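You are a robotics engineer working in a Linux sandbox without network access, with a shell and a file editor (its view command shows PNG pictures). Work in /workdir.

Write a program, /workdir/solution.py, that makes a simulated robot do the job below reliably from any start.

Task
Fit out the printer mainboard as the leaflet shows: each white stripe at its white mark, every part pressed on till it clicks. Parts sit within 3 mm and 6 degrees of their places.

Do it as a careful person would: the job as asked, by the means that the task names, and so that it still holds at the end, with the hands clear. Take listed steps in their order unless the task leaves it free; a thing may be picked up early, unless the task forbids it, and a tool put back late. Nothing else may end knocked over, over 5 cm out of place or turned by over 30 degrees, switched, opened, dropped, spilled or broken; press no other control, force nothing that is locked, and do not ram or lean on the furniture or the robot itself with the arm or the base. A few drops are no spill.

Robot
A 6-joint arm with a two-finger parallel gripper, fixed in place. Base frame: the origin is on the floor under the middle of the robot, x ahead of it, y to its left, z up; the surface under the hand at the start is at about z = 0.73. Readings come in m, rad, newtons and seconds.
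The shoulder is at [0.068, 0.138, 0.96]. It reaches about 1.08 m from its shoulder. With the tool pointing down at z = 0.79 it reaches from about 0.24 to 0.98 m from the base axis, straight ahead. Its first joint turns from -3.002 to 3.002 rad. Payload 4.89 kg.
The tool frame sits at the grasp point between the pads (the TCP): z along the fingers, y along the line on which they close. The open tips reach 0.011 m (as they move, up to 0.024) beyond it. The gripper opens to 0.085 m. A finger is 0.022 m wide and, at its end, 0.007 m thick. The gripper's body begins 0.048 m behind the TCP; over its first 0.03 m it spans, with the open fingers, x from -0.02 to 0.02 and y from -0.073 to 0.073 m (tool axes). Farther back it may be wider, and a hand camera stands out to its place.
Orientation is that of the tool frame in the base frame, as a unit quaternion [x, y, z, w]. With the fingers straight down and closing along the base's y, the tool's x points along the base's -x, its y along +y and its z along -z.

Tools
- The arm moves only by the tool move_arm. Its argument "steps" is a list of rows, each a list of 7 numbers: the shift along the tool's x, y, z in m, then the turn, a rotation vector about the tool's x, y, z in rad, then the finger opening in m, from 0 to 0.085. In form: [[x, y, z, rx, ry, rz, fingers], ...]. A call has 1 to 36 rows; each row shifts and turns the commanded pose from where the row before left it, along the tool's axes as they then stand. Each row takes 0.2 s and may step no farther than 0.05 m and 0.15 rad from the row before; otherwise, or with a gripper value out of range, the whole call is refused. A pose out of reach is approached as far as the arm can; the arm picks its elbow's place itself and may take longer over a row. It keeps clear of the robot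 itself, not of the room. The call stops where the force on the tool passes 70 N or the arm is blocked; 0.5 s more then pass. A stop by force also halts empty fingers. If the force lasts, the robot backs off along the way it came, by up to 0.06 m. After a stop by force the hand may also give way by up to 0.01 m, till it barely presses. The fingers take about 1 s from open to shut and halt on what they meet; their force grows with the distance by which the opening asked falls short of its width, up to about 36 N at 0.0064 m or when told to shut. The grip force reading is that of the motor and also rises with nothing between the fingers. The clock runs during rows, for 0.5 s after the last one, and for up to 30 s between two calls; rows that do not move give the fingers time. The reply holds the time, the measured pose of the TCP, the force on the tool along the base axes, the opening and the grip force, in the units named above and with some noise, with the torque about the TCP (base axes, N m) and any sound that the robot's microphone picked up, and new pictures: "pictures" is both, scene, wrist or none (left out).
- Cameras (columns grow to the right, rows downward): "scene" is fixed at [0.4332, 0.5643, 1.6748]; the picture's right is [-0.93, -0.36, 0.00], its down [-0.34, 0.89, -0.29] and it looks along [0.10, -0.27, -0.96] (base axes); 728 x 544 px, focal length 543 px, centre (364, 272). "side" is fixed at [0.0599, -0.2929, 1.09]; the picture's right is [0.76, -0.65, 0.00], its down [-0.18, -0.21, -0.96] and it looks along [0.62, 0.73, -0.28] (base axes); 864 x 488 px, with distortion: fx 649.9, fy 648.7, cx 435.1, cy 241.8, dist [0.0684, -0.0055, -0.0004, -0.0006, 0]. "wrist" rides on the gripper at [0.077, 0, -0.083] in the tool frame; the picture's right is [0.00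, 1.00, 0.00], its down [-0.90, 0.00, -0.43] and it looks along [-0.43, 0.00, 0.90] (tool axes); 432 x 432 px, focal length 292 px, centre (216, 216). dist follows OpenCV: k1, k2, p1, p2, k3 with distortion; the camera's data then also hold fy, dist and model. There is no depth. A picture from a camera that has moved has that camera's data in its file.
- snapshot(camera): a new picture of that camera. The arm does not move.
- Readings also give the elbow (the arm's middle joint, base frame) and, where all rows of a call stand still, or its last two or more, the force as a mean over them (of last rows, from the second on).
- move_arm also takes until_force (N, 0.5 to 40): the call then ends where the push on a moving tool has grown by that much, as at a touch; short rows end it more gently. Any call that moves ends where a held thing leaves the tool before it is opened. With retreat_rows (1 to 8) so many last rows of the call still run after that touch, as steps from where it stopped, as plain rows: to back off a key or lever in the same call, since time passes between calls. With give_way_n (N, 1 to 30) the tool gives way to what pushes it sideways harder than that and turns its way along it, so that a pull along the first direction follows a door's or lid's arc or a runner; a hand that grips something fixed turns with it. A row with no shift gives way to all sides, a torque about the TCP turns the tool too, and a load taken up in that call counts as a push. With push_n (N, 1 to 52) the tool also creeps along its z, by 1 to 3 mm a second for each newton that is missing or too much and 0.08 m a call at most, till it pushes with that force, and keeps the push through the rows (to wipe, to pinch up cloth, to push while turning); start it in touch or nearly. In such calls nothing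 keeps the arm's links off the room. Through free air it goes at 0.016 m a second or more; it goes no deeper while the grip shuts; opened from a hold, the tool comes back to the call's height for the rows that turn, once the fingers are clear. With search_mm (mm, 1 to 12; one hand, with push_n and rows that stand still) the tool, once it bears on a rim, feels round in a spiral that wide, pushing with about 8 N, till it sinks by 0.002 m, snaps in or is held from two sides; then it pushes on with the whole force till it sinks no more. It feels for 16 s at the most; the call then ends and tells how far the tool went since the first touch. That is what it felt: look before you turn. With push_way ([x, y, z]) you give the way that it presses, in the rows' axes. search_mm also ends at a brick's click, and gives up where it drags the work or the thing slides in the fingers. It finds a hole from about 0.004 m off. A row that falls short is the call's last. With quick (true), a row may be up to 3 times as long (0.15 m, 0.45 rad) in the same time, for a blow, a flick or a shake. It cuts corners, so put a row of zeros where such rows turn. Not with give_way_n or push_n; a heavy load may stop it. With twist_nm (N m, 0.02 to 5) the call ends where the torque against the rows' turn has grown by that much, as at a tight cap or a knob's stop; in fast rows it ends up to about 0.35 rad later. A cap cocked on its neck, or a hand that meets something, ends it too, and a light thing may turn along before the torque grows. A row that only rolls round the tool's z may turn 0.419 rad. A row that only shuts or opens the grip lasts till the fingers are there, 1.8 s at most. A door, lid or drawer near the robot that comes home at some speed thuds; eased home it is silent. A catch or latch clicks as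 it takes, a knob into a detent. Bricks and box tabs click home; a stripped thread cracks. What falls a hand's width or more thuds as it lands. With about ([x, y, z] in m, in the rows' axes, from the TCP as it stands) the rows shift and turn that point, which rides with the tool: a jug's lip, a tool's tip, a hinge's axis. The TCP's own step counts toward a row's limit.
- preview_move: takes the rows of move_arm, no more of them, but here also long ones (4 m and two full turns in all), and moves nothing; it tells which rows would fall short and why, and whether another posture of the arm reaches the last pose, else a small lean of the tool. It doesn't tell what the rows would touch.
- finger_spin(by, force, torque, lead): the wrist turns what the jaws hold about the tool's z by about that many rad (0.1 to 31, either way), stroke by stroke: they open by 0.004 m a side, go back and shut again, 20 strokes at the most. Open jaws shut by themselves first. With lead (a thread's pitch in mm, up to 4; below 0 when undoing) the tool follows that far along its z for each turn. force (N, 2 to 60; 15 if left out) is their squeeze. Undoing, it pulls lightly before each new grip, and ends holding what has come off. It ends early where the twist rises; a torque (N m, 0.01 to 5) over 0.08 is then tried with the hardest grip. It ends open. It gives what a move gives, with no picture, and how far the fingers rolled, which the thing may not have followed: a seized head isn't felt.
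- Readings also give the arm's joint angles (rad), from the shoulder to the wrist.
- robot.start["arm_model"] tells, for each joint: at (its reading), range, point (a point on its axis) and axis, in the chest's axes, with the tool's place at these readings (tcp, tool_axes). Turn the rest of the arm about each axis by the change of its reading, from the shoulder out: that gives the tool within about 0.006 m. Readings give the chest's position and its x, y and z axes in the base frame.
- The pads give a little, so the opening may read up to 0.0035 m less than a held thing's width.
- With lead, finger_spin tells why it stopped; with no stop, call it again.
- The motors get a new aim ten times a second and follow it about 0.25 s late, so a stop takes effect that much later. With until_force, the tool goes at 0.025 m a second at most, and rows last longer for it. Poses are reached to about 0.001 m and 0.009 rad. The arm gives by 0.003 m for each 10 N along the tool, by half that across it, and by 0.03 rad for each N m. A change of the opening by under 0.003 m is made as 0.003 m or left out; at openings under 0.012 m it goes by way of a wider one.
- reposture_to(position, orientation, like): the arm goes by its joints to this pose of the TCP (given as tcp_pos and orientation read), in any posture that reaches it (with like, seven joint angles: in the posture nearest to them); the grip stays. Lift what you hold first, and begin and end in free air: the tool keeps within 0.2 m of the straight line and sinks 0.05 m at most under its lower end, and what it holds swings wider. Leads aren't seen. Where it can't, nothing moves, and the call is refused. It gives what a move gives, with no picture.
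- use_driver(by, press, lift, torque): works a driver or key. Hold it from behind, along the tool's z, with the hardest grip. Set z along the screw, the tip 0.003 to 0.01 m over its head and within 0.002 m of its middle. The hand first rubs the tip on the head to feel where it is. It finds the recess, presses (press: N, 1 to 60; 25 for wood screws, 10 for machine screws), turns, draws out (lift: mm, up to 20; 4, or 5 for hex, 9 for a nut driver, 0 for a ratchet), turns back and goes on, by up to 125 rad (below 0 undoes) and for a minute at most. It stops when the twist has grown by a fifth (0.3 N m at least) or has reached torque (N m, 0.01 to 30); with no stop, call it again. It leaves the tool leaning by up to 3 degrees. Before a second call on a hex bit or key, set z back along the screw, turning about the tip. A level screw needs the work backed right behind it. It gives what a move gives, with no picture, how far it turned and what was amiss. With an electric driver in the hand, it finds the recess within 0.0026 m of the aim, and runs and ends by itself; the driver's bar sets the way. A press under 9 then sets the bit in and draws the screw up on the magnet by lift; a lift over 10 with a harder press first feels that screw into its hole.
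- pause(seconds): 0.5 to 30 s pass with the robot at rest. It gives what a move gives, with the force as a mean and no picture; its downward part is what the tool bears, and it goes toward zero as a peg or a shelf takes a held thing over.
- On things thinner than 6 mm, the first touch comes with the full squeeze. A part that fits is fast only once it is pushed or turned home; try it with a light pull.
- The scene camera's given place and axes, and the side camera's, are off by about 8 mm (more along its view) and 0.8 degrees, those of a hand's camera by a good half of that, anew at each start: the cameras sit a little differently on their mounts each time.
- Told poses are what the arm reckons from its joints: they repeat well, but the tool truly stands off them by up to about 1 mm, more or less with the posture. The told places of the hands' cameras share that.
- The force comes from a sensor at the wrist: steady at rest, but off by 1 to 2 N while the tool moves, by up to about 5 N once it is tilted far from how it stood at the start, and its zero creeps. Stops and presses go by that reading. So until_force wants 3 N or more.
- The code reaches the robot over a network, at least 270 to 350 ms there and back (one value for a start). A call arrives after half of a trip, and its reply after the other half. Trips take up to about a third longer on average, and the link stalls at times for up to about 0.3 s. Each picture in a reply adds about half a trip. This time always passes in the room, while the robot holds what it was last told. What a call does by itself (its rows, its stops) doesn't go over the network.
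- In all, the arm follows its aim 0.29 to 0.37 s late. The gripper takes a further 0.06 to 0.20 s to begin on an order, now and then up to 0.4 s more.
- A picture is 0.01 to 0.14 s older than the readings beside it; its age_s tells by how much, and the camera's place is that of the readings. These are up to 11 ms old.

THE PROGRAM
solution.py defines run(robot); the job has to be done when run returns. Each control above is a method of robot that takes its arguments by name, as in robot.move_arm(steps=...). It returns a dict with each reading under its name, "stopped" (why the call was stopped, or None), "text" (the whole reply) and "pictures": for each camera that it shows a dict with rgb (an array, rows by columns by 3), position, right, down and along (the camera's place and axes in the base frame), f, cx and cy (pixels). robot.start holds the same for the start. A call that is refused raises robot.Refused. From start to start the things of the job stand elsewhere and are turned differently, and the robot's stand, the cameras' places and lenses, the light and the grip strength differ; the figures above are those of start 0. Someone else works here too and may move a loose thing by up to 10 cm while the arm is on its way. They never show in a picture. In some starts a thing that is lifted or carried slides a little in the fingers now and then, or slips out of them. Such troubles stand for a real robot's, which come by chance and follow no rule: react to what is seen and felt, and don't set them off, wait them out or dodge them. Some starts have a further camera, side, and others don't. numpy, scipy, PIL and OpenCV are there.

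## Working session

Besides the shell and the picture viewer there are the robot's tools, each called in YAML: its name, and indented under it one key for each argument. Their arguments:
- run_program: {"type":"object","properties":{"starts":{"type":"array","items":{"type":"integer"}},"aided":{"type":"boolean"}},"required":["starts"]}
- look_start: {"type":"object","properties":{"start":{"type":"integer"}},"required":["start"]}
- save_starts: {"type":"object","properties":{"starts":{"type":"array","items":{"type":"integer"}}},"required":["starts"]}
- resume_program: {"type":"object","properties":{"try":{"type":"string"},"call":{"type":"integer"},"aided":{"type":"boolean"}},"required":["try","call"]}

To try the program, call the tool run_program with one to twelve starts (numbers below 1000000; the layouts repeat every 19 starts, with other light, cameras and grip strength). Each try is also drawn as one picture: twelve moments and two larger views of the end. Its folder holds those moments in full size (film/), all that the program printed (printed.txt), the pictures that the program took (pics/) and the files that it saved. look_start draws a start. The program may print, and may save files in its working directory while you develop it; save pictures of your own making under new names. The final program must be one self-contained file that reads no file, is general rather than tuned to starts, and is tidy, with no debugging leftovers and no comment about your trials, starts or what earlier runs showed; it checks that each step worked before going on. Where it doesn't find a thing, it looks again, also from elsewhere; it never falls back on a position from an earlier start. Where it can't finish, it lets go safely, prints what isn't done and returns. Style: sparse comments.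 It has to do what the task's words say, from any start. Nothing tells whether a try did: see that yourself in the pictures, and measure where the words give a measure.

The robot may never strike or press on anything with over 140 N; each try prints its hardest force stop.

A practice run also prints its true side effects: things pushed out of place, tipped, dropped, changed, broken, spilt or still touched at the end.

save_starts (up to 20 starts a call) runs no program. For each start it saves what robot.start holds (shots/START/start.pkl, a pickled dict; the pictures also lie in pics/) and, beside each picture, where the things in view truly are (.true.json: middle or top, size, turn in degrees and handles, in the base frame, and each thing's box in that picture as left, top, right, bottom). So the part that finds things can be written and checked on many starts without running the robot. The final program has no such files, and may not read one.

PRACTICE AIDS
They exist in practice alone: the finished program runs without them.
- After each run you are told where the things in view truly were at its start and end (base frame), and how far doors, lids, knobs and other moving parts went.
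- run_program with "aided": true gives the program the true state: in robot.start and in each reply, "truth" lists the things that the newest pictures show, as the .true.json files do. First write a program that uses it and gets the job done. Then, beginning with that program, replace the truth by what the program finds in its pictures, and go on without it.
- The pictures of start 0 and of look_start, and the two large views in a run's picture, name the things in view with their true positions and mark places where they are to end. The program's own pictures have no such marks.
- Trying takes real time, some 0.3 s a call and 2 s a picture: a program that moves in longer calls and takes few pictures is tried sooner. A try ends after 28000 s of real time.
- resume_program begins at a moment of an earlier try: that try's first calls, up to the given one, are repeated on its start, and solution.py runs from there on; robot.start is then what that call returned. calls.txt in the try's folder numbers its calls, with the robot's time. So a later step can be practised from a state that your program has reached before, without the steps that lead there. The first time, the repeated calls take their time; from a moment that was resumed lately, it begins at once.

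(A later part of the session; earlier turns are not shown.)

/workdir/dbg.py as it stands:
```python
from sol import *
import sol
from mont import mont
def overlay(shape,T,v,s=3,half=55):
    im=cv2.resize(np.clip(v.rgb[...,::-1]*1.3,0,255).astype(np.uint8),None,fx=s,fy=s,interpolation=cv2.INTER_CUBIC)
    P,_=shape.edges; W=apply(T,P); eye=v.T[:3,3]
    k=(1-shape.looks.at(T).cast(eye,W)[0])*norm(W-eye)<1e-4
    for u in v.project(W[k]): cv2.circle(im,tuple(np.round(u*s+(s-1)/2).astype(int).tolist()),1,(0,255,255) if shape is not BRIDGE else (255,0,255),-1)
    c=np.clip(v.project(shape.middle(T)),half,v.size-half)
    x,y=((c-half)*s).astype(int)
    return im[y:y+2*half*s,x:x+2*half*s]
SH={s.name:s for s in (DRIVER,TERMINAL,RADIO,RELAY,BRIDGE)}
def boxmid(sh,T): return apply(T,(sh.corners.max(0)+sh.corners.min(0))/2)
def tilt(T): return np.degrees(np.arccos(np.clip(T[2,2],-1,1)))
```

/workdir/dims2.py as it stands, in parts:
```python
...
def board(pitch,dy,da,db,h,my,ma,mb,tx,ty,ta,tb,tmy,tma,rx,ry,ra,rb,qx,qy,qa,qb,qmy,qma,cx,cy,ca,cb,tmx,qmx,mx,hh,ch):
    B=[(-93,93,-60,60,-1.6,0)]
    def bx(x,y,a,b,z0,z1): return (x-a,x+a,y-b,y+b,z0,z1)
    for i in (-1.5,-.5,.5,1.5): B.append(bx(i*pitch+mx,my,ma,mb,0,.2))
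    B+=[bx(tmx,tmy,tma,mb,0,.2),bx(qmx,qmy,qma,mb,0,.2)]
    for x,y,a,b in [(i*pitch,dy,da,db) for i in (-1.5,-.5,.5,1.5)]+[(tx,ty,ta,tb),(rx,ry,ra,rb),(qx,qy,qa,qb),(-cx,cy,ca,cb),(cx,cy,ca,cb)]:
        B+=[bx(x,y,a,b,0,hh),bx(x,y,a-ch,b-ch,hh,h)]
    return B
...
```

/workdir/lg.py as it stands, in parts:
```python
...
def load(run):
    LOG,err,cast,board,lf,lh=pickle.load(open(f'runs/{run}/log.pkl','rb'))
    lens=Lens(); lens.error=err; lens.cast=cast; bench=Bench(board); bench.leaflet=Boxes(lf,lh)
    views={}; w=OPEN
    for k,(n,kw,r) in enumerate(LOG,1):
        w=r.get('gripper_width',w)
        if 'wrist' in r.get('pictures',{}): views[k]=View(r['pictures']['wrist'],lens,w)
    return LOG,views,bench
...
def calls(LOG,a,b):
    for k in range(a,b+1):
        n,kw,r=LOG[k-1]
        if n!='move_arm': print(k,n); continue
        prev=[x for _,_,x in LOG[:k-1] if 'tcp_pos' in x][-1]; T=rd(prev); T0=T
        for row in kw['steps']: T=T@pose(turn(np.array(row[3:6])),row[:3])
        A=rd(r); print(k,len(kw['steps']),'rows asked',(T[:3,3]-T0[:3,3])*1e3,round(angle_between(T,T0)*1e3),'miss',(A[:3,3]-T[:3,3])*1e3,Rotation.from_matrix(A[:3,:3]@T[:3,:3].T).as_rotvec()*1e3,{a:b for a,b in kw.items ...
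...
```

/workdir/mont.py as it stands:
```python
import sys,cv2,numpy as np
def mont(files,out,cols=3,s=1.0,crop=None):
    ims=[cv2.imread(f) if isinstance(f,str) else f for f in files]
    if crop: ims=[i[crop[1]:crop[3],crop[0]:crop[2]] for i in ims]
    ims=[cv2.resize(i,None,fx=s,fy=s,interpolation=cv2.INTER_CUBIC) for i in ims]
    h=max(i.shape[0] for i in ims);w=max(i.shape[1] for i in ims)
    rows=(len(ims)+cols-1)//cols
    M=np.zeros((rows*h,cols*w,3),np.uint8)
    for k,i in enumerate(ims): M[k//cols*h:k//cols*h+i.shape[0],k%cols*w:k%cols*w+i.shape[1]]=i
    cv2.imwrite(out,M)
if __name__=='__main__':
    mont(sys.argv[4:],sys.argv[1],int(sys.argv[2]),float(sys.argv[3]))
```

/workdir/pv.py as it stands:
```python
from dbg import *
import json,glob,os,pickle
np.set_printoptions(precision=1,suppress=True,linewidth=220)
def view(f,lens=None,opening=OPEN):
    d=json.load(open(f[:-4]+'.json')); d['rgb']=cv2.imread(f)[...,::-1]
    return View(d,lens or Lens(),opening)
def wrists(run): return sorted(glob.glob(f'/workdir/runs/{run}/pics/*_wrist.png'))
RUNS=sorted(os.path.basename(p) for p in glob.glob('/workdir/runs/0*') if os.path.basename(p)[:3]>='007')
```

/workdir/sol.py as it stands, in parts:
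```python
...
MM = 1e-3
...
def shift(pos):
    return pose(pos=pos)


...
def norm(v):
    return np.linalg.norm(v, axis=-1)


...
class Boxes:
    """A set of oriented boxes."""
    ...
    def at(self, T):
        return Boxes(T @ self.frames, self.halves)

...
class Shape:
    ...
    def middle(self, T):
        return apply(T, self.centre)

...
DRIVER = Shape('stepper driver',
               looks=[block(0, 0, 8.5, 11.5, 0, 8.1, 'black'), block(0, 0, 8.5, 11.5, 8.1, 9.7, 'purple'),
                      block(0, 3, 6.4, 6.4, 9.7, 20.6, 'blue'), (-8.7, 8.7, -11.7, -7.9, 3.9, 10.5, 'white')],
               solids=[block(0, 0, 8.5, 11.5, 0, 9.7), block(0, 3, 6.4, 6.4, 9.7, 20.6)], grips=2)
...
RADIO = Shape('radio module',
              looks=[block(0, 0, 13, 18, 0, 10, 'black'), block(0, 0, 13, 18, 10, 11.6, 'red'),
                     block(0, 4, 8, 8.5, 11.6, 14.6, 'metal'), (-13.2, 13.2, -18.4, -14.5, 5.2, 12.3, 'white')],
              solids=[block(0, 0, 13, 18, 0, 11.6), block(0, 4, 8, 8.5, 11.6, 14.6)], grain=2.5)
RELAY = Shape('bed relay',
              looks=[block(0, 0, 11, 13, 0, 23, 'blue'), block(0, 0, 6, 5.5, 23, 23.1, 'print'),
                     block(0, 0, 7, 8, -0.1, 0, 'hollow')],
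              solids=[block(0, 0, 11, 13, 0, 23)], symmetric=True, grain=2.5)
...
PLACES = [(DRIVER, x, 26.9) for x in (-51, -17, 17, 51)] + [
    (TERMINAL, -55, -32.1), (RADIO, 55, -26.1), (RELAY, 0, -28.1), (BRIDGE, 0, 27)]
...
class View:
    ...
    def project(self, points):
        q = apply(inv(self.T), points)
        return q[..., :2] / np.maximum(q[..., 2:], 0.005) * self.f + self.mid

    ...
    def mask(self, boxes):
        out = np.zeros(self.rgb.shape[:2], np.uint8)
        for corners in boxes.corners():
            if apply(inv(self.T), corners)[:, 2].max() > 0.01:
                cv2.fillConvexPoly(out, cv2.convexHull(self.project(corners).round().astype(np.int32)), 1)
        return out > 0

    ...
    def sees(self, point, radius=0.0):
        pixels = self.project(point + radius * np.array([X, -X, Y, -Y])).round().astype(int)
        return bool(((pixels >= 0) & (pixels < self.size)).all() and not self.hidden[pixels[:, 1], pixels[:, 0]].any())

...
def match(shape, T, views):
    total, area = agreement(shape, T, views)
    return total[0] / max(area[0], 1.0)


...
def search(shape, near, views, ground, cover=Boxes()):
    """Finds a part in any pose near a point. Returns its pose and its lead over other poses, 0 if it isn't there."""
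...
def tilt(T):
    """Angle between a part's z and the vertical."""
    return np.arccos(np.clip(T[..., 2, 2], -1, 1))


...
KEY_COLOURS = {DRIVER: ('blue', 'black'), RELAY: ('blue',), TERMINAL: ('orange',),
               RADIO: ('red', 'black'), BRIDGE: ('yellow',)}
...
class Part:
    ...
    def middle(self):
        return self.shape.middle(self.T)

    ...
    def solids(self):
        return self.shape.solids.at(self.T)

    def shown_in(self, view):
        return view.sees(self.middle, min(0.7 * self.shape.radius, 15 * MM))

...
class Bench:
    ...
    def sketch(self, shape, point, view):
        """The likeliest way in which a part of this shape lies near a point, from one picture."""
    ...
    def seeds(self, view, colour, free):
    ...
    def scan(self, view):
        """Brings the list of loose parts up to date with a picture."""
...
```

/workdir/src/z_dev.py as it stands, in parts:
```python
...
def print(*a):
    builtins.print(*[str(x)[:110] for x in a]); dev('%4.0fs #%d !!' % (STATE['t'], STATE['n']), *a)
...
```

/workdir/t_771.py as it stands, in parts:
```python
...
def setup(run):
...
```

View /workdir/m1.png

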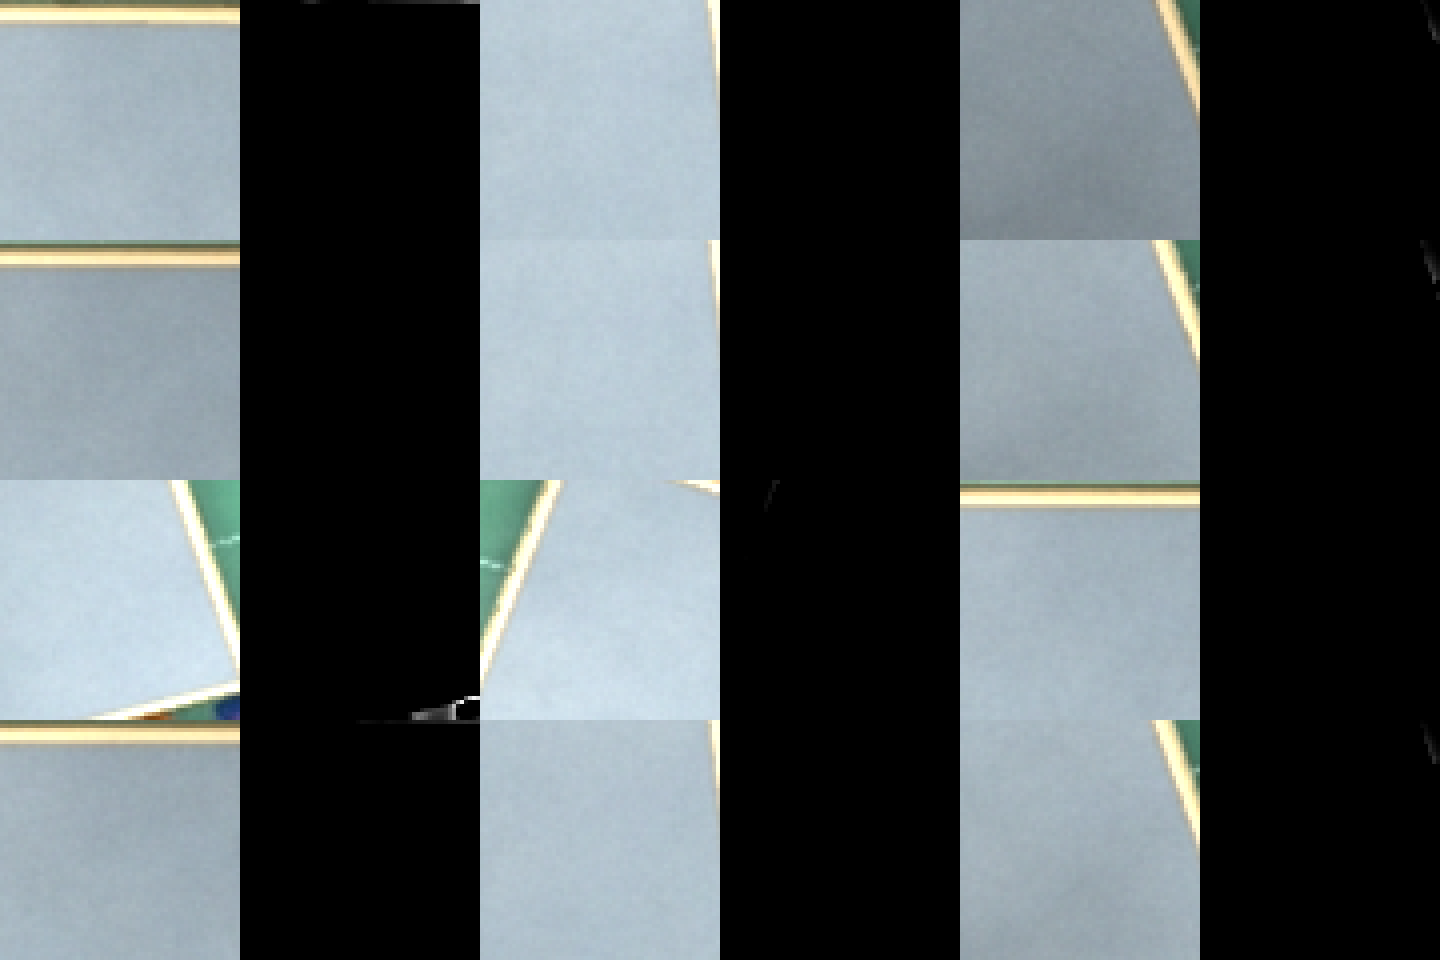

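```bash
cd /workdir && cat > t_771b.py <<'E'
from t_771 import *
run=sys.argv[1]; lens,b=setup(run)
def show(ps): return [(p.shape.name[:5],tuple((p.middle[:2]*1e3).round().astype(int).tolist()),round(p.evidence*1e6)) for p in ps]
for f in wrists(run)[int(sys.argv[2]):int(sys.argv[3])]:
    b.scan(view(f,lens)); print(os.path.basename(f)[:3],show(b.loose))
print('others',show([p for p in b.sightings if p not in b.loose]))
E
python3 t_771b.py 013_start771340 9 27; echo; python3 t_771b.py 013_start312011 9 21; cat t_reg.py
```

```text
013 [('bed r', (647, 144), 741), ('stepp', (764, 150), 264), ('radio', (551, 8), 219), ('stepp', (546, 124), 97)]
014 [('fan b', (781, 298), 761), ('bed r', (647, 144), 741), ('stepp', (764, 150), 264), ('radio', (551, 8), 219)]
016 [('fan b', (781, 298), 761), ('bed r', (647, 144), 741), ('termi', (569, 582), 458), ('stepp', (764, 150), 264), ('radio', (551, 8), 219)]
017 [('fan b', (781, 298), 761), ('bed r', (647, 144), 741), ('radio', (530, 575), 583), ('termi', (570, 584), 474), ('stepp', (533, 411), 284), ('stepp', (764, 150), 264), ('radio', (551, 8), 219)]
019 [('fan b', (781, 298), 761), ('bed r', (647, 144), 741), ('radio', (530, 575), 583), ('termi', (570, 584), 474), ('stepp', (531, 410), 384), ('stepp', (764, 150), 264), ('stepp', (542, 120), 244), ('radio', (551, 8), 219)]
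020 [('fan b', (781, 298), 761), ('bed r', (647, 144), 741), ('radio', (530, 575), 583), ('termi', (570, 584), 474), ('stepp', (531, 410), 384), ('stepp', (540, 120), 370), ('stepp', (764, 150), 264), ('radio', (555, 8), 459)]
022 [('fan b', (781, 298), 761), ('bed r', (647, 144), 741), ('radio', (530, 575), 583), ('termi', (570, 584), 474), ('stepp', (531, 410), 384), ('stepp', (540, 120), 370), ('stepp', (764, 150), 264), ('radio', (550, 7), 542)]
023 [('fan b', (779, 301), 1130), ('bed r', (647, 144), 741), ('radio', (530, 575), 583), ('termi', (570, 584), 474), ('stepp', (531, 410), 384), ('stepp', (540, 120), 370), ('stepp', (764, 146), 319), ('radio', (550, 7), 542)]
025 [('fan b', (779, 301), 1130), ('bed r', (647, 144), 741), ('radio', (530, 575), 583), ('termi', (570, 584), 474), ('stepp', (531, 410), 384), ('stepp', (540, 120), 370), ('stepp', (764, 146), 319), ('radio', (550, 7), 542)]
026 [('fan b', (779, 301), 1130), ('bed r', (647, 144), 741), ('radio', (530, 575), 583), ('termi', (569, 583), 520), ('stepp', (531, 410), 384), ('stepp', (540, 120), 370), ('stepp', (764, 146), 319), ('radio', (550, 7), 542)]
028 [('fan b', (779, 301), 1130), ('bed r', (647, 142), 773), ('radio', (530, 575), 583), ('termi', (569, 583), 520), ('stepp', (531, 410), 384), ('stepp', (540, 120), 370), ('stepp', (764, 146), 319), ('radio', (550, 7), 542)]
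029 [('fan b', (779, 301), 1130), ('bed r', (646, 145), 841), ('radio', (530, 575), 583), ('termi', (569, 583), 520), ('stepp', (531, 410), 384), ('stepp', (540, 120), 370), ('stepp', (764, 146), 319), ('radio', (550, 9), 544)]
031 [('fan b', (779, 301), 1130), ('bed r', (646, 145), 841), ('radio', (530, 575), 583), ('termi', (569, 583), 520), ('stepp', (531, 410), 384), ('stepp', (540, 120), 370), ('stepp', (764, 146), 319), ('radio', (550, 6), 558)]
033 [('fan b', (779, 301), 1130), ('bed r', (646, 145), 841), ('radio', (530, 575), 583), ('termi', (569, 583), 520), ('stepp', (531, 410), 384), ('stepp', (540, 120), 370), ('stepp', (764, 146), 319), ('radio', (550, 6), 558)]
034 [('fan b', (779, 301), 1130), ('bed r', (646, 145), 841), ('radio', (530, 575), 583), ('termi', (569, 583), 520), ('stepp', (531, 410), 384), ('stepp', (540, 120), 370), ('stepp', (764, 146), 319), ('radio', (550, 6), 558)]
036 [('fan b', (779, 301), 1130), ('bed r', (646, 145), 841), ('radio', (530, 575), 583), ('termi', (569, 583), 520), ('stepp', (531, 410), 384), ('stepp', (540, 120), 370), ('stepp', (764, 146), 319), ('radio', (550, 6), 558)]
037 [('fan b', (779, 301), 1130), ('bed r', (646, 145), 841), ('radio', (530, 575), 583), ('termi', (569, 583), 520), ('stepp', (531, 410), 384), ('stepp', (764, 146), 319), ('stepp', (551, 107), 109), ('radio', (550, 6), 558)]
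039 [('fan b', (779, 301), 1130), ('bed r', (646, 145), 841), ('radio', (530, 575), 583), ('termi', (569, 583), 520), ('stepp', (531, 410), 384), ('stepp', (764, 146), 319), ('stepp', (540, 120), 176), ('radio', (552, 5), 569)]
others [('stepp', (527, 577), 383), ('stepp', (526, 578), 331), ('stepp', (647, 149), 195), ('stepp', (645, 135), 188), ('stepp', (645, 140), 167), ('stepp', (643, 146), 166)]

013 [('radio', (546, 87), 635)]
014 [('fan b', (679, 279), 4020), ('bed r', (650, 408), 780), ('radio', (546, 87), 635), ('stepp', (703, 429), 410), ('stepp', (688, 420), 224), ('stepp', (665, 340), 164)]
016 [('fan b', (679, 279), 4020), ('bed r', (650, 408), 780), ('radio', (546, 87), 635), ('termi', (645, 554), 553), ('stepp', (703, 429), 410), ('stepp', (688, 420), 224)]
017 [('fan b', (679, 279), 4020), ('bed r', (650, 408), 780), ('radio', (546, 87), 635), ('termi', (645, 554), 553), ('stepp', (703, 429), 410), ('stepp', (475, 544), 283), ('stepp', (522, 530), 267), ('stepp', (688, 420), 224)]
019 [('fan b', (679, 279), 4020), ('bed r', (650, 408), 780), ('radio', (546, 87), 635), ('termi', (645, 554), 553), ('stepp', (703, 429), 410), ('stepp', (450, 257), 289), ('stepp', (475, 544), 283), ('stepp', (522, 530), 267), ('stepp', (688, 420), 224)]
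020 [('fan b', (679, 279), 4020), ('bed r', (650, 408), 780), ('radio', (546, 87), 635), ('termi', (645, 554), 553), ('stepp', (703, 429), 410), ('stepp', (450, 257), 289), ('stepp', (475, 544), 283), ('stepp', (522, 530), 267), ('stepp', (688, 420), 224)]
022 [('fan b', (679, 279), 4020), ('bed r', (650, 408), 780), ('radio', (546, 87), 635), ('termi', (645, 554), 553), ('stepp', (700, 427), 433), ('stepp', (450, 257), 289), ('stepp', (475, 544), 283), ('stepp', (521, 531), 277), ('stepp', (685, 424), 275), ('stepp', (682, 379), 93)]
023 [('fan b', (679, 279), 4020), ('bed r', (650, 408), 780), ('radio', (546, 87), 635), ('termi', (645, 554), 553), ('stepp', (696, 425), 475), ('stepp', (450, 257), 289), ('stepp', (475, 544), 283), ('stepp', (521, 531), 277)]
025 [('fan b', (679, 279), 4020), ('bed r', (648, 407), 863), ('radio', (546, 87), 635), ('termi', (645, 554), 553), ('stepp', (699, 422), 516), ('stepp', (450, 257), 289), ('stepp', (475, 544), 283), ('stepp', (521, 531), 277)]
028 [('fan b', (679, 279), 4020), ('radio', (784, 488), 988), ('bed r', (648, 407), 863), ('termi', (645, 554), 553), ('stepp', (699, 422), 516), ('stepp', (684, 426), 404), ('stepp', (450, 257), 289), ('stepp', (475, 544), 283), ('radio', (546, 87), 635), ('stepp', (521, 531), 277)]
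045 [('fan b', (679, 279), 4020), ('radio', (784, 488), 988), ('bed r', (648, 407), 863), ('termi', (645, 554), 553), ('stepp', (551, 450), 506), ('stepp', (522, 532), 392), ('stepp', (450, 257), 289), ('stepp', (475, 544), 283), ('radio', (546, 87), 635)]
047 [('fan b', (679, 279), 4020), ('radio', (784, 488), 988), ('bed r', (648, 407), 863), ('termi', (645, 554), 553), ('stepp', (551, 450), 506), ('stepp', (522, 532), 392), ('stepp', (450, 257), 289), ('stepp', (475, 544), 283), ('radio', (546, 87), 635)]
others [('radio', (682, 272), 765), ('radio', (678, 285), 721), ('stepp', (776, 484), 436), ('stepp', (686, 274), 429), ('stepp', (682, 282), 408), ('stepp', (660, 412), 337), ('stepp', (652, 417), 296), ('radio', (450, 260), 233), ('stepp', (653, 401), 209)]
from lg import *
import glob,sys,os,time
from multiprocessing import Pool
def one(run):
    LOG,views,bench=load(run); EV=pickle.load(open(f'runs/{run}/ev.pkl','rb')); rng=np.random.default_rng(1); out=[]
    tb=[t for _,_,r in LOG for t in r.get('truth',[]) if t['name']=='printer mainboard'][0]; off=bench.board[:3,3]-tb['centre']
    for e in EV:
        if e[0]!='exam' or (len(sys.argv)>2 and e[2][:3] not in sys.argv[2:]): continue
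        sh=SH[e[2]]; vs=[views[k] for k in (e[1]-1,e[1]) if k in views]
        if len(vs)<2: continue
        t=min([t for t in LOG[e[1]-1][2]['truth'] if t['name']==e[2]],key=lambda t:norm(t['centre']-sh.middle(e[3])))
        t0=time.process_time()
        cover=sum((SH[n].solids.at(T) for n,T in e[5]),Boxes())
        T,lead=search(sh,sh.middle(e[3])+rng.normal(size=3)*2.5*MM,vs,bench.ground,cover); dt=time.process_time()-t0
        p=Part(sh,T); bench.settle(p,vs); T=p.T
        ang=min(angle_between(T,e[3]@w) for w in (np.eye(4),HALF_TURN)[:1+sh.symmetric])
        out.append((run,e[1],e[2][:3],lead,tilt(T)-t['tilt'],norm(boxmid(sh,T)-off-t['centre'])*1e3,np.degrees(ang),t['tilt'],dt))
        for v in vs: v.maps.clear(); v.__dict__.pop('colour',0)
    return out
if __name__=='__main__':
    runs=[r for r in sorted(os.path.basename(p) for p in glob.glob('runs/'+sys.argv[1]+'*')) if os.path.exists(f'runs/{r}/ev.pkl')]
    R=sum(Pool(2).map(one,runs,1),[])
    for r in R:
        if r[3]<0.18 or abs(r[4])>3 or r[5]>1.8 or r[6]>8: print('%s %d %s lead %.2f dtilt %.1f err %.1f dang %.0f t%s'%r[:8])
    for n in set(r[2] for r in R): a=np.array([r[3:] for r in R if r[2]==n],float); print(n,len(a),'lead min %.2f med %.2f'%(a[:,0].min(),np.median(a[:,0])),'dtilt rms %.1f err %.2f time %.1f'%(np.sqrt((a[:,1]**2).mean()),a[:,2].mean(),a[:,5].mean()))
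```

View /workdir/runs/013_start312011/film.png

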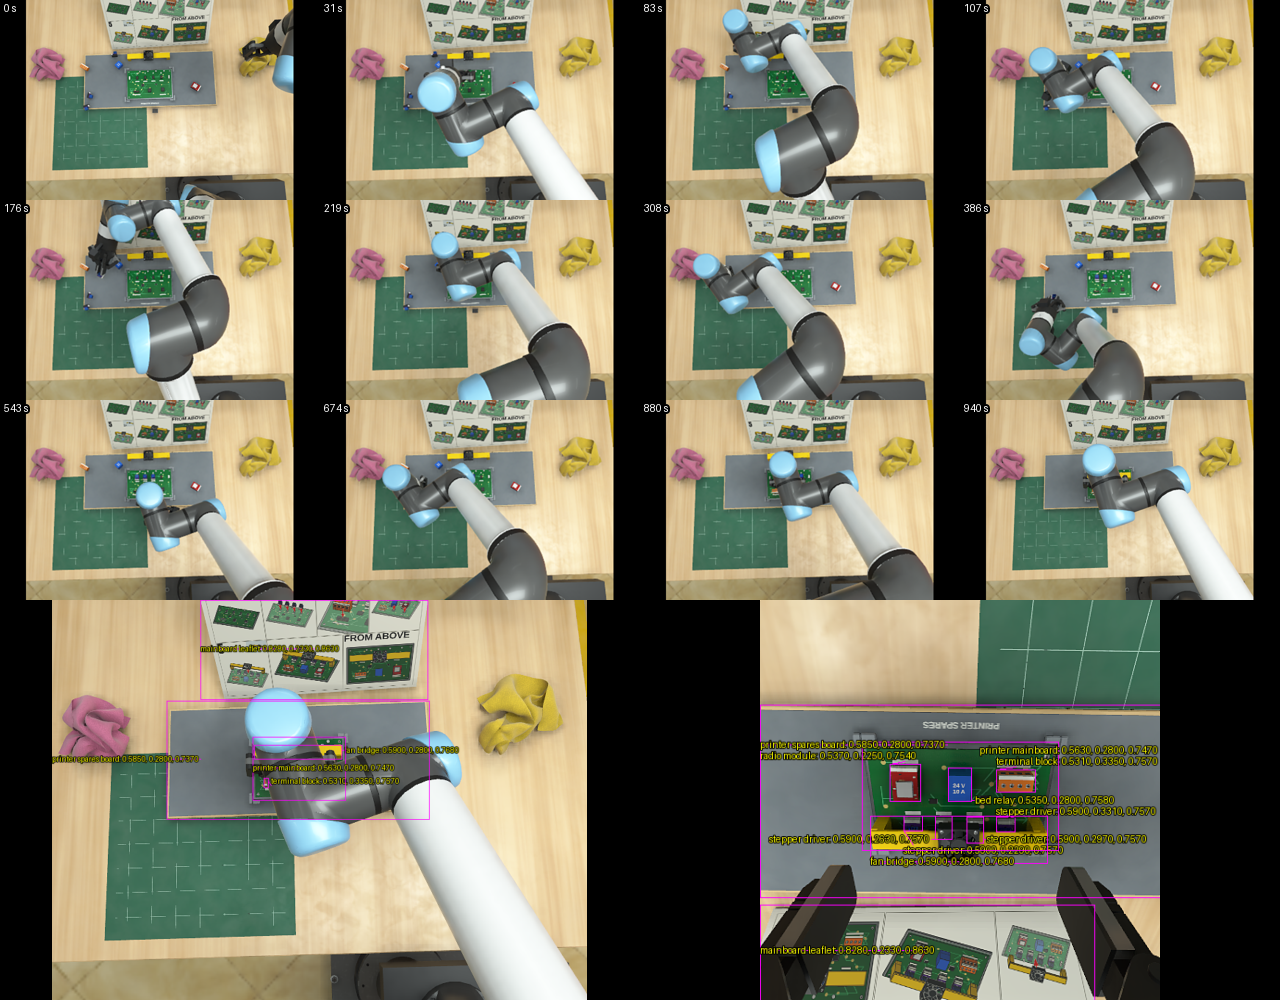

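```bash
cd /workdir && cat lg.py; ls runs/*/ev.pkl | wc -l; python3 - <<'E'
import pickle
T=pickle.load(open('lay.pkl','rb'))
for k in T: print(k,{n[:5]:t.get('tilt') for n,t in T[k].items() if n[:3] in('rad','bed','ter','fan')})
E
nproc; cat src/z_dev.py
```

```text
import pickle
from dbg import *
np.set_printoptions(precision=1,suppress=True,linewidth=220)
def load(run):
    LOG,err,cast,board,lf,lh=pickle.load(open(f'runs/{run}/log.pkl','rb'))
    lens=Lens(); lens.error=err; lens.cast=cast; bench=Bench(board); bench.leaflet=Boxes(lf,lh)
    views={}; w=OPEN
    for k,(n,kw,r) in enumerate(LOG,1):
        w=r.get('gripper_width',w)
        if 'wrist' in r.get('pictures',{}): views[k]=View(r['pictures']['wrist'],lens,w)
    return LOG,views,bench
def rd(r): return pose(Rotation.from_quat(r['orientation']).as_matrix(),r['tcp_pos'])
def calls(LOG,a,b):
    for k in range(a,b+1):
        n,kw,r=LOG[k-1]
        if n!='move_arm': print(k,n); continue
        prev=[x for _,_,x in LOG[:k-1] if 'tcp_pos' in x][-1]; T=rd(prev); T0=T
        for row in kw['steps']: T=T@pose(turn(np.array(row[3:6])),row[:3])
        A=rd(r); print(k,len(kw['steps']),'rows asked',(T[:3,3]-T0[:3,3])*1e3,round(angle_between(T,T0)*1e3),'miss',(A[:3,3]-T[:3,3])*1e3,Rotation.from_matrix(A[:3,:3]@T[:3,:3].T).as_rotvec()*1e3,{a:b for a,b in kw.items() if a not in('steps','pictures')},'t',r['time_s'],'w',r['gripper_width'],'F',r['force'],'STOP' if r['stopped'] else '')
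def bgr(v): return np.clip(v.rgb[...,::-1],0,255).astype(np.uint8)
23
0 {'termi': 0, 'bed r': 0, 'radio': 0, 'fan b': 0}
1 {'termi': 26, 'bed r': 0, 'radio': 0, 'fan b': 0}
2 {'termi': 90, 'bed r': 0, 'radio': 0, 'fan b': 0}
3 {'termi': 0, 'bed r': 0, 'radio': 0, 'fan b': 0}
4 {'termi': 0, 'bed r': 0, 'radio': 0, 'fan b': 0}
5 {'termi': 0, 'bed r': 0, 'radio': 0, 'fan b': 0}
6 {'termi': 0, 'bed r': 0, 'radio': 0, 'fan b': 0}
7 {'termi': 90, 'bed r': 0, 'radio': 0, 'fan b': 0}
8 {'termi': 0, 'bed r': 0, 'radio': 0, 'fan b': 0}
9 {'termi': 0, 'bed r': 32, 'radio': 0, 'fan b': 0}
10 {'termi': 24, 'bed r': 0, 'radio': 0, 'fan b': 0}
11 {'termi': 0, 'bed r': 0, 'radio': 38, 'fan b': 0}
12 {'termi': 0, 'bed r': 0, 'radio': 0, 'fan b': 0}
13 {'termi': 0, 'bed r': 0, 'radio': 0, 'fan b': 0}
14 {'termi': 90, 'bed r': 0, 'radio': 0, 'fan b': 0}
15 {'termi': 0, 'bed r': 0, 'radio': 0, 'fan b': 0}
16 {'termi': 90, 'bed r': 0, 'radio': 0, 'fan b': 74}
17 {'termi': 0, 'bed r': 0, 'radio': 0, 'fan b': 0}
18 {'termi': 23, 'bed r': 0, 'radio': 0, 'fan b': 0}
2
import pickle, time, traceback, re, builtins, sys
np.set_printoptions(precision=1, suppress=True, linewidth=200)
LOG = []; EV = []; STATE = {'truth': [], 't': 0, 'off': np.zeros(3), 'n': 0}
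DEV = open('dev.txt', 'w')
def dev(*a): builtins.print(*a, file=DEV, flush=True)
def print(*a):
    builtins.print(*[str(x)[:110] for x in a]); dev('%4.0fs #%d !!' % (STATE['t'], STATE['n']), *a)
def boxmid(sh, T): return apply(T, (sh.corners.max(0) + sh.corners.min(0)) / 2)
def versus(shape, T):
    c = boxmid(shape, T) - STATE['off']
    ts = [t for t in STATE['truth'] if t['name'] == shape.name]
    if not ts: return 't%.0f' % np.degrees(tilt(T))
    t = min(ts, key=lambda t: norm(t['centre'] - c))
    return 'err %s t%.0f/%s yaw %.0f/%s' % ((c - t['centre']) * 1e3, np.degrees(tilt(T)), t['tilt'], np.degrees(np.arctan2(T[1, 0], T[0, 0])), t['yaw'])
class Spy:
    def __init__(s, robot): s.robot, s.start, s.Refused = robot, robot.start, robot.Refused
    def __getattr__(s, name):
        def call(**kw):
            r = getattr(s.robot, name)(**kw); STATE['n'] += 1
            LOG.append((name, kw, r))
            if r.get('pictures') and 'truth' in r: STATE['truth'] = r['truth']
            STATE['t'] = r.get('time_s', STATE['t']); STATE['F'] = r.get('force')
            extra = [l for l in r['text'].split('\n') if not re.match(r'(time_s|tcp_pos|orientation|force|mean force|moment|gripper_width|finger_force|joint|elbow|chest|picture|wrist|truth)', l)]
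            if extra and name != 'snapshot': dev('      [%d] %s F%s' % (STATE['n'], ' | '.join(extra).replace('; the commanded pose now lies on the row\'s line, as far along as the tool got', '').replace('the force on the tool changed by as much as was asked', 'touch')[:360], r.get('force')))
            return r
        return call
def wrap(owner, name, after):
    f = getattr(owner, name) if owner else globals()[name]
    def g(*a, **k):
        r = f(*a, **k)
        try:
            msg = after(r, *a, **k)
            if msg: dev('%4.0fs #%d %s: %s' % (STATE['t'], STATE['n'], name, msg))
        except Exception: traceback.print_exc(file=DEV)
        return r
    if owner: setattr(owner, name, g)
    else: globals()[name] = g
def _setup(r, job):
    t = [t for _, _, r in LOG for t in r.get('truth', []) if t['name'] == 'printer mainboard']
    if t: STATE['off'] = job.bench.board[:3, 3] - t[0]['centre']
    STATE['job'] = job
    return 'board %s off %s lens %s' % (job.bench.board[:3, 3] * 1e3, STATE['off'] * 1e3, job.arm.lens.error[:3, 3] * 1e3)
def _g(g, T, E): return 'w%.0f play%.0f m%.2f lean %.0f->%.0f tip %s' % (g.width * 1e3, g.play * 1e3, g.merit, np.degrees(lean(T @ g.tool)), np.degrees(lean(E @ g.tool)), apply(g.tool, tip(g.width) * Z) * 1e3)
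def _hand(r, job, *a):
    EV.append(('hand', STATE['n'], job.part.shape.name, job.held.copy(), job.grasp.tool, job.grasp.width))
    return '%s sup %.2f moved %s %.1fdeg w%.1f %s' % (r, getattr(job, 'support', 0), (job.part.shape.middle(job.held) - job.part.shape.middle(inv(job.grasp.tool))) * 1e3, np.degrees(angle_between(job.held, inv(job.grasp.tool))), (job.arm.width - job.grasp.width) * 1e3, versus(job.part.shape, job.arm.view.tool @ job.held))
def _exam(r, job, *a, **k):
    EV.append(('exam', STATE['n'], r.shape.name, r.T.copy(), [(p.shape.name, p.T.copy(), p.sure) for p in job.bench.loose], [(p.shape.name, p.T) for p in job.bench.fitted], job.bench.cloths.frames, job.bench.cloths.halves))
    return '%s %s %s' % (r.shape.name, (r.middle * 1e3).astype(int), versus(r.shape, r.T))
wrap(Job, 'locate_leaflet', _setup)
wrap(Job, 'survey', lambda r, job, *a: ' '.join('%s%s' % (p.shape.name[:3], (p.middle[:2] * 1e3).astype(int)) for p in job.bench.loose))
wrap(Job, 'examine', _exam)
wrap(None, 'search', lambda r, sh, near, views, *a: r[1] < 0.15 and '%s %d views lead %.2f' % (sh.name, len(views), r[1]))
wrap(None, 'plan_fitting', lambda r, b, p, s: r and _g(r[0], p.T, r[1]))
wrap(None, 'plan_turning', lambda r, b, p, *a: r and _g(r[0], p.T, r[1]) + ' to t%.0f' % np.degrees(tilt(r[1])))
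wrap(Arm, 'descend', lambda r, arm, goal, slow, f: 'left %.1f' % (r * 1e3))
wrap(Job, 'look_in_hand', _hand)
wrap(Job, 'release', lambda r, job, *a: 'at %s' % (apply(inv(job.bench.board), r.T[:3, 3]) * 1e3))
wrap(Job, 'seen_in_place', lambda r, job, sh, seat: '%s %s' % (r, versus(sh, seat)))
wrap(Job, 'press_from_above', lambda r, *a: str(r))
wrap(Job, 'fit', lambda r, job, sh, seat: '=========== %s' % sh.name)
wrap(Arm, 'press', lambda r, arm, *a, **k: '%s height %s F %s' % (k, STATE['job'].part and apply(inv(STATE['job'].bench.board), (arm.tool @ STATE['job'].held)[:3, 3]) * 1e3, STATE['F']))
_run = run
def run(robot):
    t = time.time()
    try: _run(Spy(robot))
    except Exception: traceback.print_exc(file=sys.stdout)
    job = STATE.get('job')
    if job:
        for t_ in STATE['truth']:
            if t_['name'] in [s.name for s in KEY_COLOURS]: dev('END', t_['name'][:4], apply(inv(job.bench.board), t_['centre'] + STATE['off']) * 1e3, t_['yaw'], t_['tilt'])
        for _, _, r in LOG:
            for p in r.get('pictures', {}).values(): p['rgb'] = np.asarray(p['rgb'])
        pickle.dump((LOG, job.arm.lens.error, job.arm.lens.cast, job.bench.board, job.bench.leaflet.frames, job.bench.leaflet.halves), open('log.pkl', 'wb'))
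        pickle.dump(EV, open('ev.pkl', 'wb'))
    dev('cpu %.0f wall %.0f' % (time.process_time(), time.time() - t))
```

```bash
cd /workdir && cat > t_cross.py <<'E'
from lg import *
import glob,sys,os,time
from multiprocessing import Pool
RIV={DRIVER:(RADIO,RELAY),RADIO:(DRIVER,),RELAY:(DRIVER,)}
def one(run):
    LOG,views,bench=load(run); EV=pickle.load(open(f'runs/{run}/ev.pkl','rb')); out=[]
    for e in EV:
        if e[0]!='exam': continue
        sh=SH[e[2]]; vs=[views[k] for k in (e[1]-1,e[1]) if k in views]
        if len(vs)<2 or sh not in RIV: continue
        if sh is DRIVER and tilt(e[3])<60: continue
        cover=sum((SH[n].solids.at(T) for n,T in e[5]),Boxes())
        for rv in RIV[sh]:
            T,lead=search(rv,sh.middle(e[3]),vs,bench.ground,cover)
            out.append((run,e[1],sh.name[:5],round(tilt(e[3])),rv.name[:5],round(float(lead),2),round(float(match(rv,T,vs)),2),round(float(match(sh,e[3],vs)),2)))
        for v in vs: v.maps.clear(); v.__dict__.pop('colour',0)
    return out
if __name__=='__main__':
    runs=[r for r in sorted(os.path.basename(p) for p in glob.glob('runs/0*')) if os.path.exists(f'runs/{r}/ev.pkl')]
    R=sum(Pool(2).map(one,runs,1),[])
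    import collections
    print(collections.Counter((r[2],r[4],r[3]>135) for r in R))
    for r in R:
        if r[5]>0: print(r)
E
time timeout 570 python3 t_cross.py
```

```text
Counter({('stepp', 'radio', False): 183, ('stepp', 'bed r', False): 183, ('radio', 'stepp', False): 28, ('bed r', 'stepp', False): 24, ('stepp', 'radio', True): 6, ('stepp', 'bed r', True): 6, ('radio', 'stepp', True): 2, ('bed r', 'stepp', True): 1})
real	5m8.168s
user	10m3.526s
sys	0m3.200s
```

```bash
cd /workdir && cat > t_312.py <<'E'
from t_771 import *
run='013_start312011'
t={int(l.split()[0]):float(l.split()[1]) for l in open(f'runs/{run}/calls.txt')}
fs=[f for f in wrists(run)[1:] if 395<t[int(os.path.basename(f)[:3])]<640]
ims=[]
for f in fs:
    n=int(os.path.basename(f)[:3]); im=cv2.imread(f); cv2.putText(im,'%d %ds'%(n,t[n]),(5,35),0,1.2,(0,0,255),3); ims.append(im)
print(len(ims)); mont(ims,'/workdir/m1.png',8,0.42)
E
python3 t_312.py
```

```text
Traceback (most recent call last):
  File "/workdir/t_312.py", line 4, in <module>
    fs=[f for f in wrists(run)[1:] if 395<t[int(os.path.basename(f)[:3])]<640]
                                          ~^^^^^^^^^^^^^^^^^^^^^^^^^^^^^^
KeyError: 315
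```

View /workdir/m1.png

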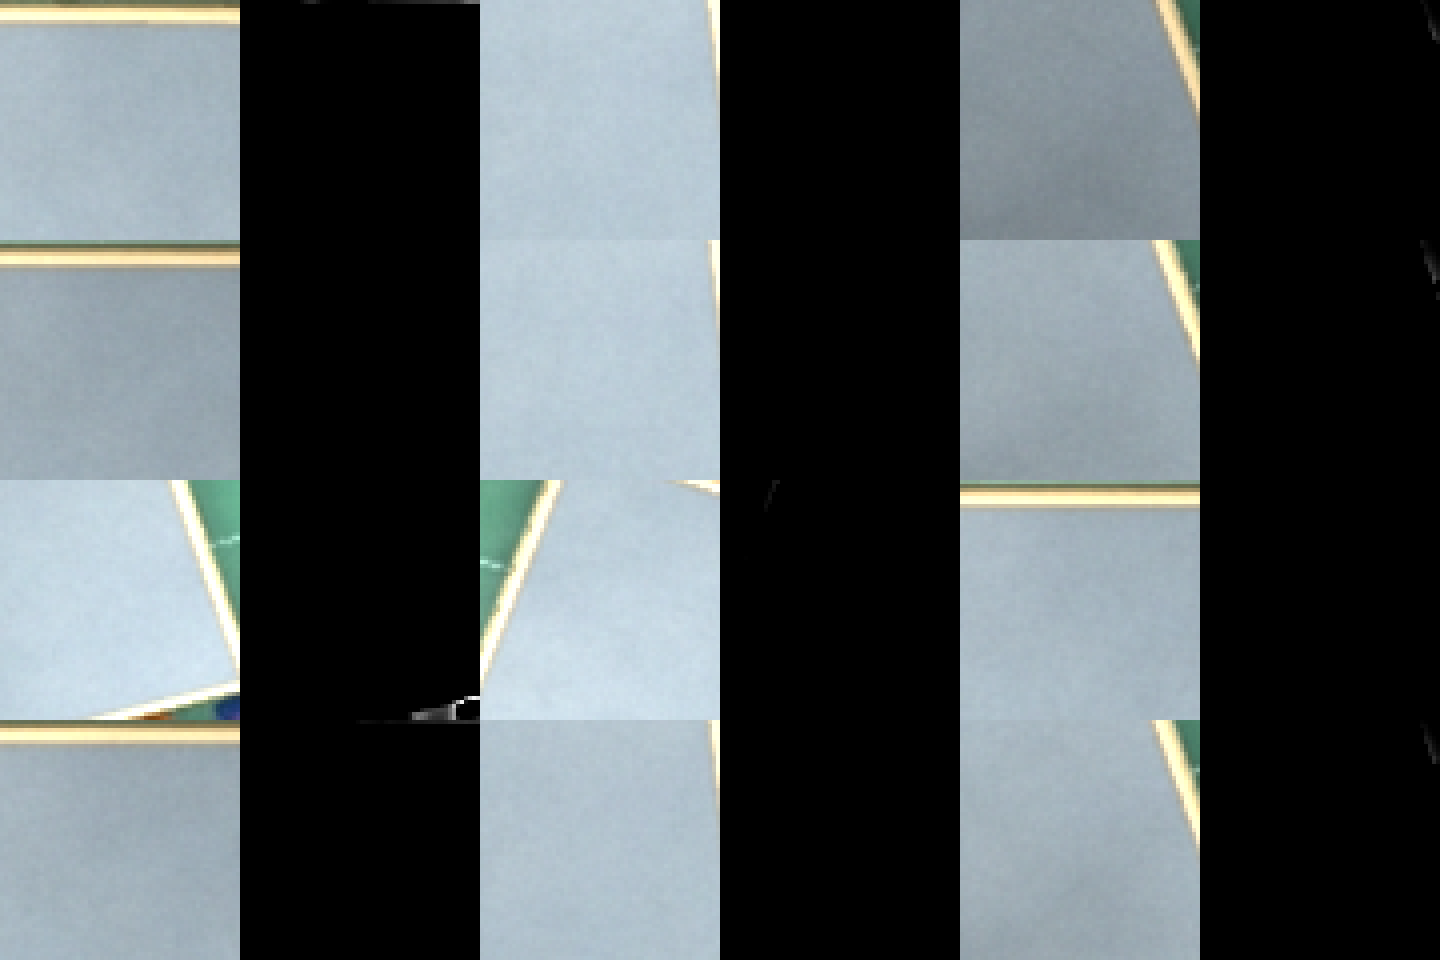

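```bash
cd /workdir && sed -i 's/395<t\[int(os.path.basename(f)\[:3\])\]<640/395<t.get(int(os.path.basename(f)[:3]),0)<640/' t_312.py && python3 t_312.py; tail -2 runs/013_start312011/calls.txt; ls runs/013_start312011/pics | tail -2
```

```text
31
308 937.4 s move_arm
309 939.6 s move_arm
359_wrist.json
359_wrist.png
```

View /workdir/m1.png

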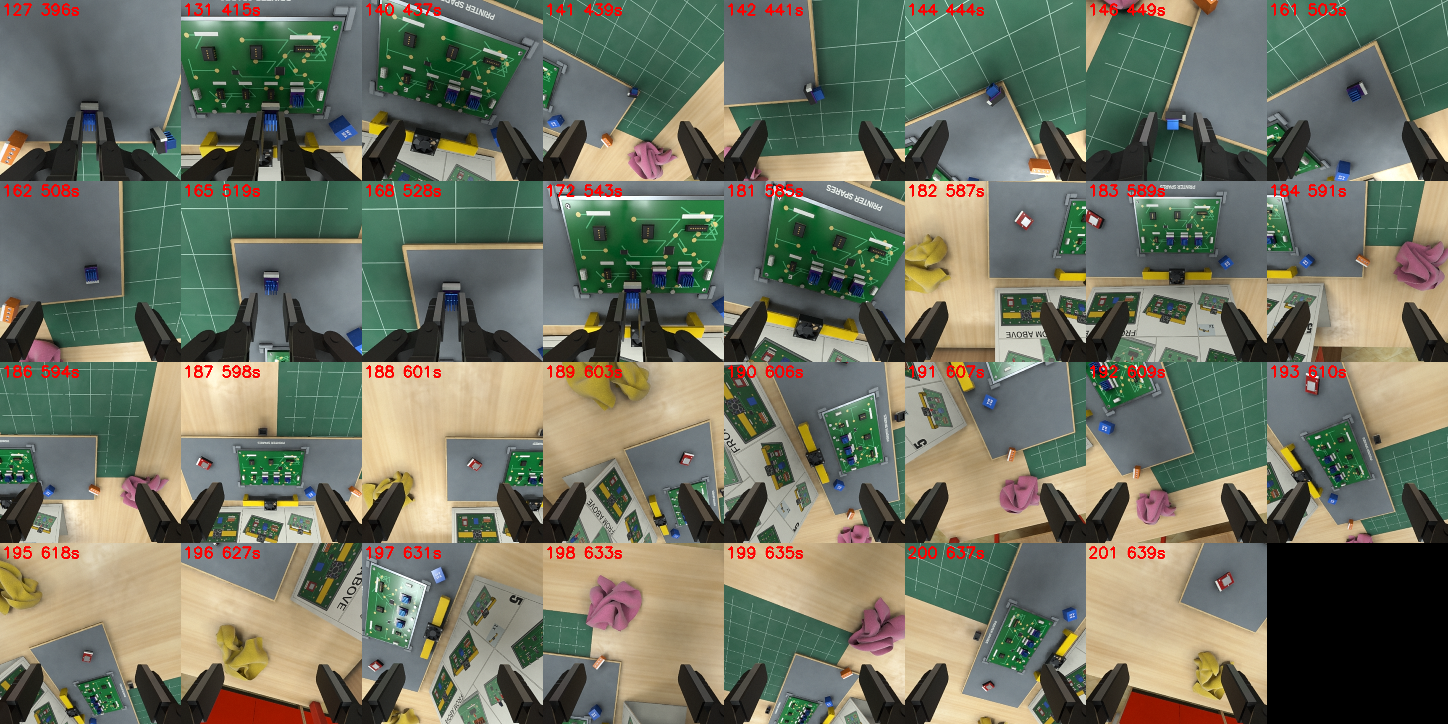

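```bash
cd /workdir && cat > t_312b.py <<'E'
from t_771 import *
run='013_start312011'; lens,b=setup(run)
b.fitted=[Part(s,b.board@shift((x*MM,y*MM,0))) for s,x,y in PLACES[:3]]
def show(ps): return [(p.shape.name[:5],tuple((p.middle[:2]*1e3).round().astype(int).tolist()),round(p.evidence*1e6)) for p in ps]
ims=[]; tg=np.array([0.450,0.257,0.74])
for f in wrists(run):
    n=int(os.path.basename(f)[:3])
    if not (n in (19,) or 182<=n<=212): continue
    v=view(f,lens); b.scan(v); print(n,show(b.loose))
    if v.sees(tg,0.005):
        free=~v.hidden&~v.mask(b.leaflet)
        for colour in ('blue','black'):
            for p in b.seeds(v,colour,free):
                if norm(p-tg)<0.04:
                    found=[b.sketch(s,p,v) for s,k in KEY_COLOURS.items() if colour in k]
                    print('      ',colour,p*1e3,[(q.shape.name[:6],round(float(match(q.shape,q.T,[v])),2),round(q.evidence*1e6),int(tilt(q.T)),q.shown_in(v)) for q in found])
        c=np.clip(v.project(tg).astype(int),30,400)
        cr=lambda a:cv2.resize(a[c[1]-30:c[1]+30,c[0]-30:c[0]+30],None,fx=4,fy=4,interpolation=cv2.INTER_NEAREST)
        a=cr(np.clip(v.rgb[...,::-1]*1.2,0,255).astype(np.uint8)); cv2.putText(a,str(n),(5,25),0,0.8,(0,0,255),2)
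        ims+= [a,cr(np.repeat((v.colour['black']*255).astype(np.uint8)[...,None],3,2))]
mont(ims,'/workdir/m1.png',6,1)
E
python3 t_312b.py
```

```text
19 [('fan b', (678, 279), 2986), ('radio', (545, 85), 550), ('termi', (647, 555), 320), ('stepp', (450, 257), 289)]
       black [450.2 258.2 740.3] [('steppe', 0.67, 289, 170, True), ('radio ', 0.4, 233, 85, True)]
182 [('fan b', (678, 279), 2986), ('radio', (546, 86), 640), ('termi', (647, 555), 320), ('stepp', (450, 257), 289)]
183 [('fan b', (679, 279), 4055), ('bed r', (650, 408), 784), ('radio', (546, 86), 640), ('termi', (647, 555), 320), ('stepp', (450, 257), 289), ('radio', (669, 325), 219)]
184 [('fan b', (679, 279), 4055), ('bed r', (650, 408), 784), ('radio', (546, 86), 640), ('termi', (646, 556), 495), ('stepp', (450, 257), 289)]
186 [('fan b', (679, 279), 4055), ('bed r', (650, 408), 784), ('radio', (546, 86), 640), ('termi', (646, 556), 495), ('stepp', (450, 257), 289)]
187 [('fan b', (679, 279), 4055), ('bed r', (650, 408), 784), ('radio', (546, 86), 640), ('termi', (646, 556), 495), ('stepp', (450, 257), 289)]
       black [450.3 257.8 740.3] [('steppe', 0.67, 290, 167, True), ('radio ', 0.36, 214, 87, True)]
188 [('fan b', (679, 279), 4055), ('bed r', (650, 408), 784), ('radio', (546, 86), 640), ('termi', (646, 556), 495), ('stepp', (450, 257), 289)]
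189 [('fan b', (679, 279), 4055), ('bed r', (650, 408), 784), ('radio', (546, 86), 640), ('termi', (646, 556), 495), ('stepp', (450, 257), 289)]
190 [('fan b', (679, 279), 4055), ('bed r', (650, 410), 797), ('radio', (546, 86), 640), ('termi', (646, 556), 495), ('stepp', (450, 257), 289)]
       black [445.6 261.9 740.3] [('steppe', 0.85, 306, 94, False), ('radio ', 0.66, 285, 89, False)]
191 [('fan b', (679, 279), 4055), ('bed r', (650, 410), 797), ('radio', (546, 86), 640), ('termi', (646, 556), 495), ('stepp', (450, 257), 289)]
192 [('fan b', (679, 279), 4055), ('bed r', (649, 406), 852), ('radio', (546, 86), 640), ('termi', (646, 556), 495), ('stepp', (450, 257), 289)]
193 [('fan b', (679, 279), 4055), ('bed r', (649, 406), 852), ('radio', (545, 85), 688), ('termi', (646, 556), 495), ('stepp', (450, 257), 289)]
       black [448.6 261.  740.3] [('steppe', 0.46, 189, 146, True), ('radio ', 0.15, 84, 88, True)]
195 [('fan b', (679, 279), 4055), ('bed r', (649, 406), 852), ('radio', (545, 85), 688), ('termi', (646, 556), 495), ('stepp', (450, 257), 289)]
196 [('fan b', (679, 279), 4055), ('bed r', (649, 406), 852), ('radio', (545, 85), 688), ('termi', (646, 556), 495), ('stepp', (450, 257), 289)]
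197 [('fan b', (679, 279), 4055), ('radio', (545, 85), 688), ('termi', (646, 556), 495), ('stepp', (450, 257), 289), ('stepp', (650, 407), 120)]
198 [('fan b', (679, 279), 4055), ('bed r', (647, 405), 778), ('radio', (545, 85), 688), ('termi', (646, 556), 495), ('stepp', (450, 257), 289)]
199 [('fan b', (679, 279), 4055), ('bed r', (647, 405), 778), ('radio', (545, 85), 688), ('termi', (645, 553), 573), ('stepp', (450, 257), 289)]
200 [('fan b', (679, 279), 4055), ('bed r', (650, 406), 867), ('radio', (545, 85), 688), ('termi', (645, 553), 573)]
201 [('fan b', (679, 279), 4055), ('bed r', (650, 406), 867), ('radio', (545, 85), 688), ('termi', (645, 553), 573)]
203 [('fan b', (679, 279), 4055), ('bed r', (650, 406), 867), ('radio', (545, 85), 688), ('termi', (645, 553), 573)]
204 [('fan b', (680, 279), 4062), ('bed r', (650, 406), 867), ('radio', (545, 85), 688), ('termi', (645, 553), 573), ('stepp', (665, 336), 164)]
205 [('fan b', (680, 279), 4062), ('bed r', (650, 406), 867), ('radio', (545, 85), 688), ('termi', (645, 553), 573)]
206 [('fan b', (680, 279), 4062), ('bed r', (650, 406), 867), ('radio', (545, 85), 688), ('termi', (645, 553), 573)]
207 [('fan b', (680, 279), 4062), ('bed r', (650, 406), 867), ('radio', (545, 85), 688), ('termi', (645, 553), 573), ('stepp', (449, 260), 310)]
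       black [449.9 257.4 740.3] [('steppe', 0.76, 310, 166, True), ('radio ', 0.39, 231, 86, True)]
208 [('fan b', (680, 279), 4062), ('bed r', (650, 406), 867), ('radio', (545, 85), 688), ('termi', (645, 553), 573), ('stepp', (449, 260), 310)]
209 [('fan b', (680, 279), 4062), ('bed r', (650, 406), 867), ('radio', (545, 85), 688), ('termi', (645, 553), 573), ('stepp', (449, 260), 310)]
       black [450.7 259.5 740.3] [('steppe', 0.77, 335, 147, True), ('radio ', 0.43, 254, 76, True)]
210 [('fan b', (680, 279), 4062), ('bed r', (650, 406), 867), ('radio', (545, 85), 688), ('termi', (645, 553), 573), ('stepp', (449, 260), 310)]
       black [450.6 257.  740.3] [('steppe', 0.73, 382, 173, True), ('radio ', 0.55, 322, 79, True)]
211 [('fan b', (680, 279), 4062), ('bed r', (650, 406), 867), ('radio', (545, 85), 688), ('termi', (645, 553), 573), ('stepp', (449, 260), 310)]
       black [449.3 261.3 740.3] [('steppe', 0.75, 345, 170, True), ('radio ', 0.22, 161, 93, True)]
```

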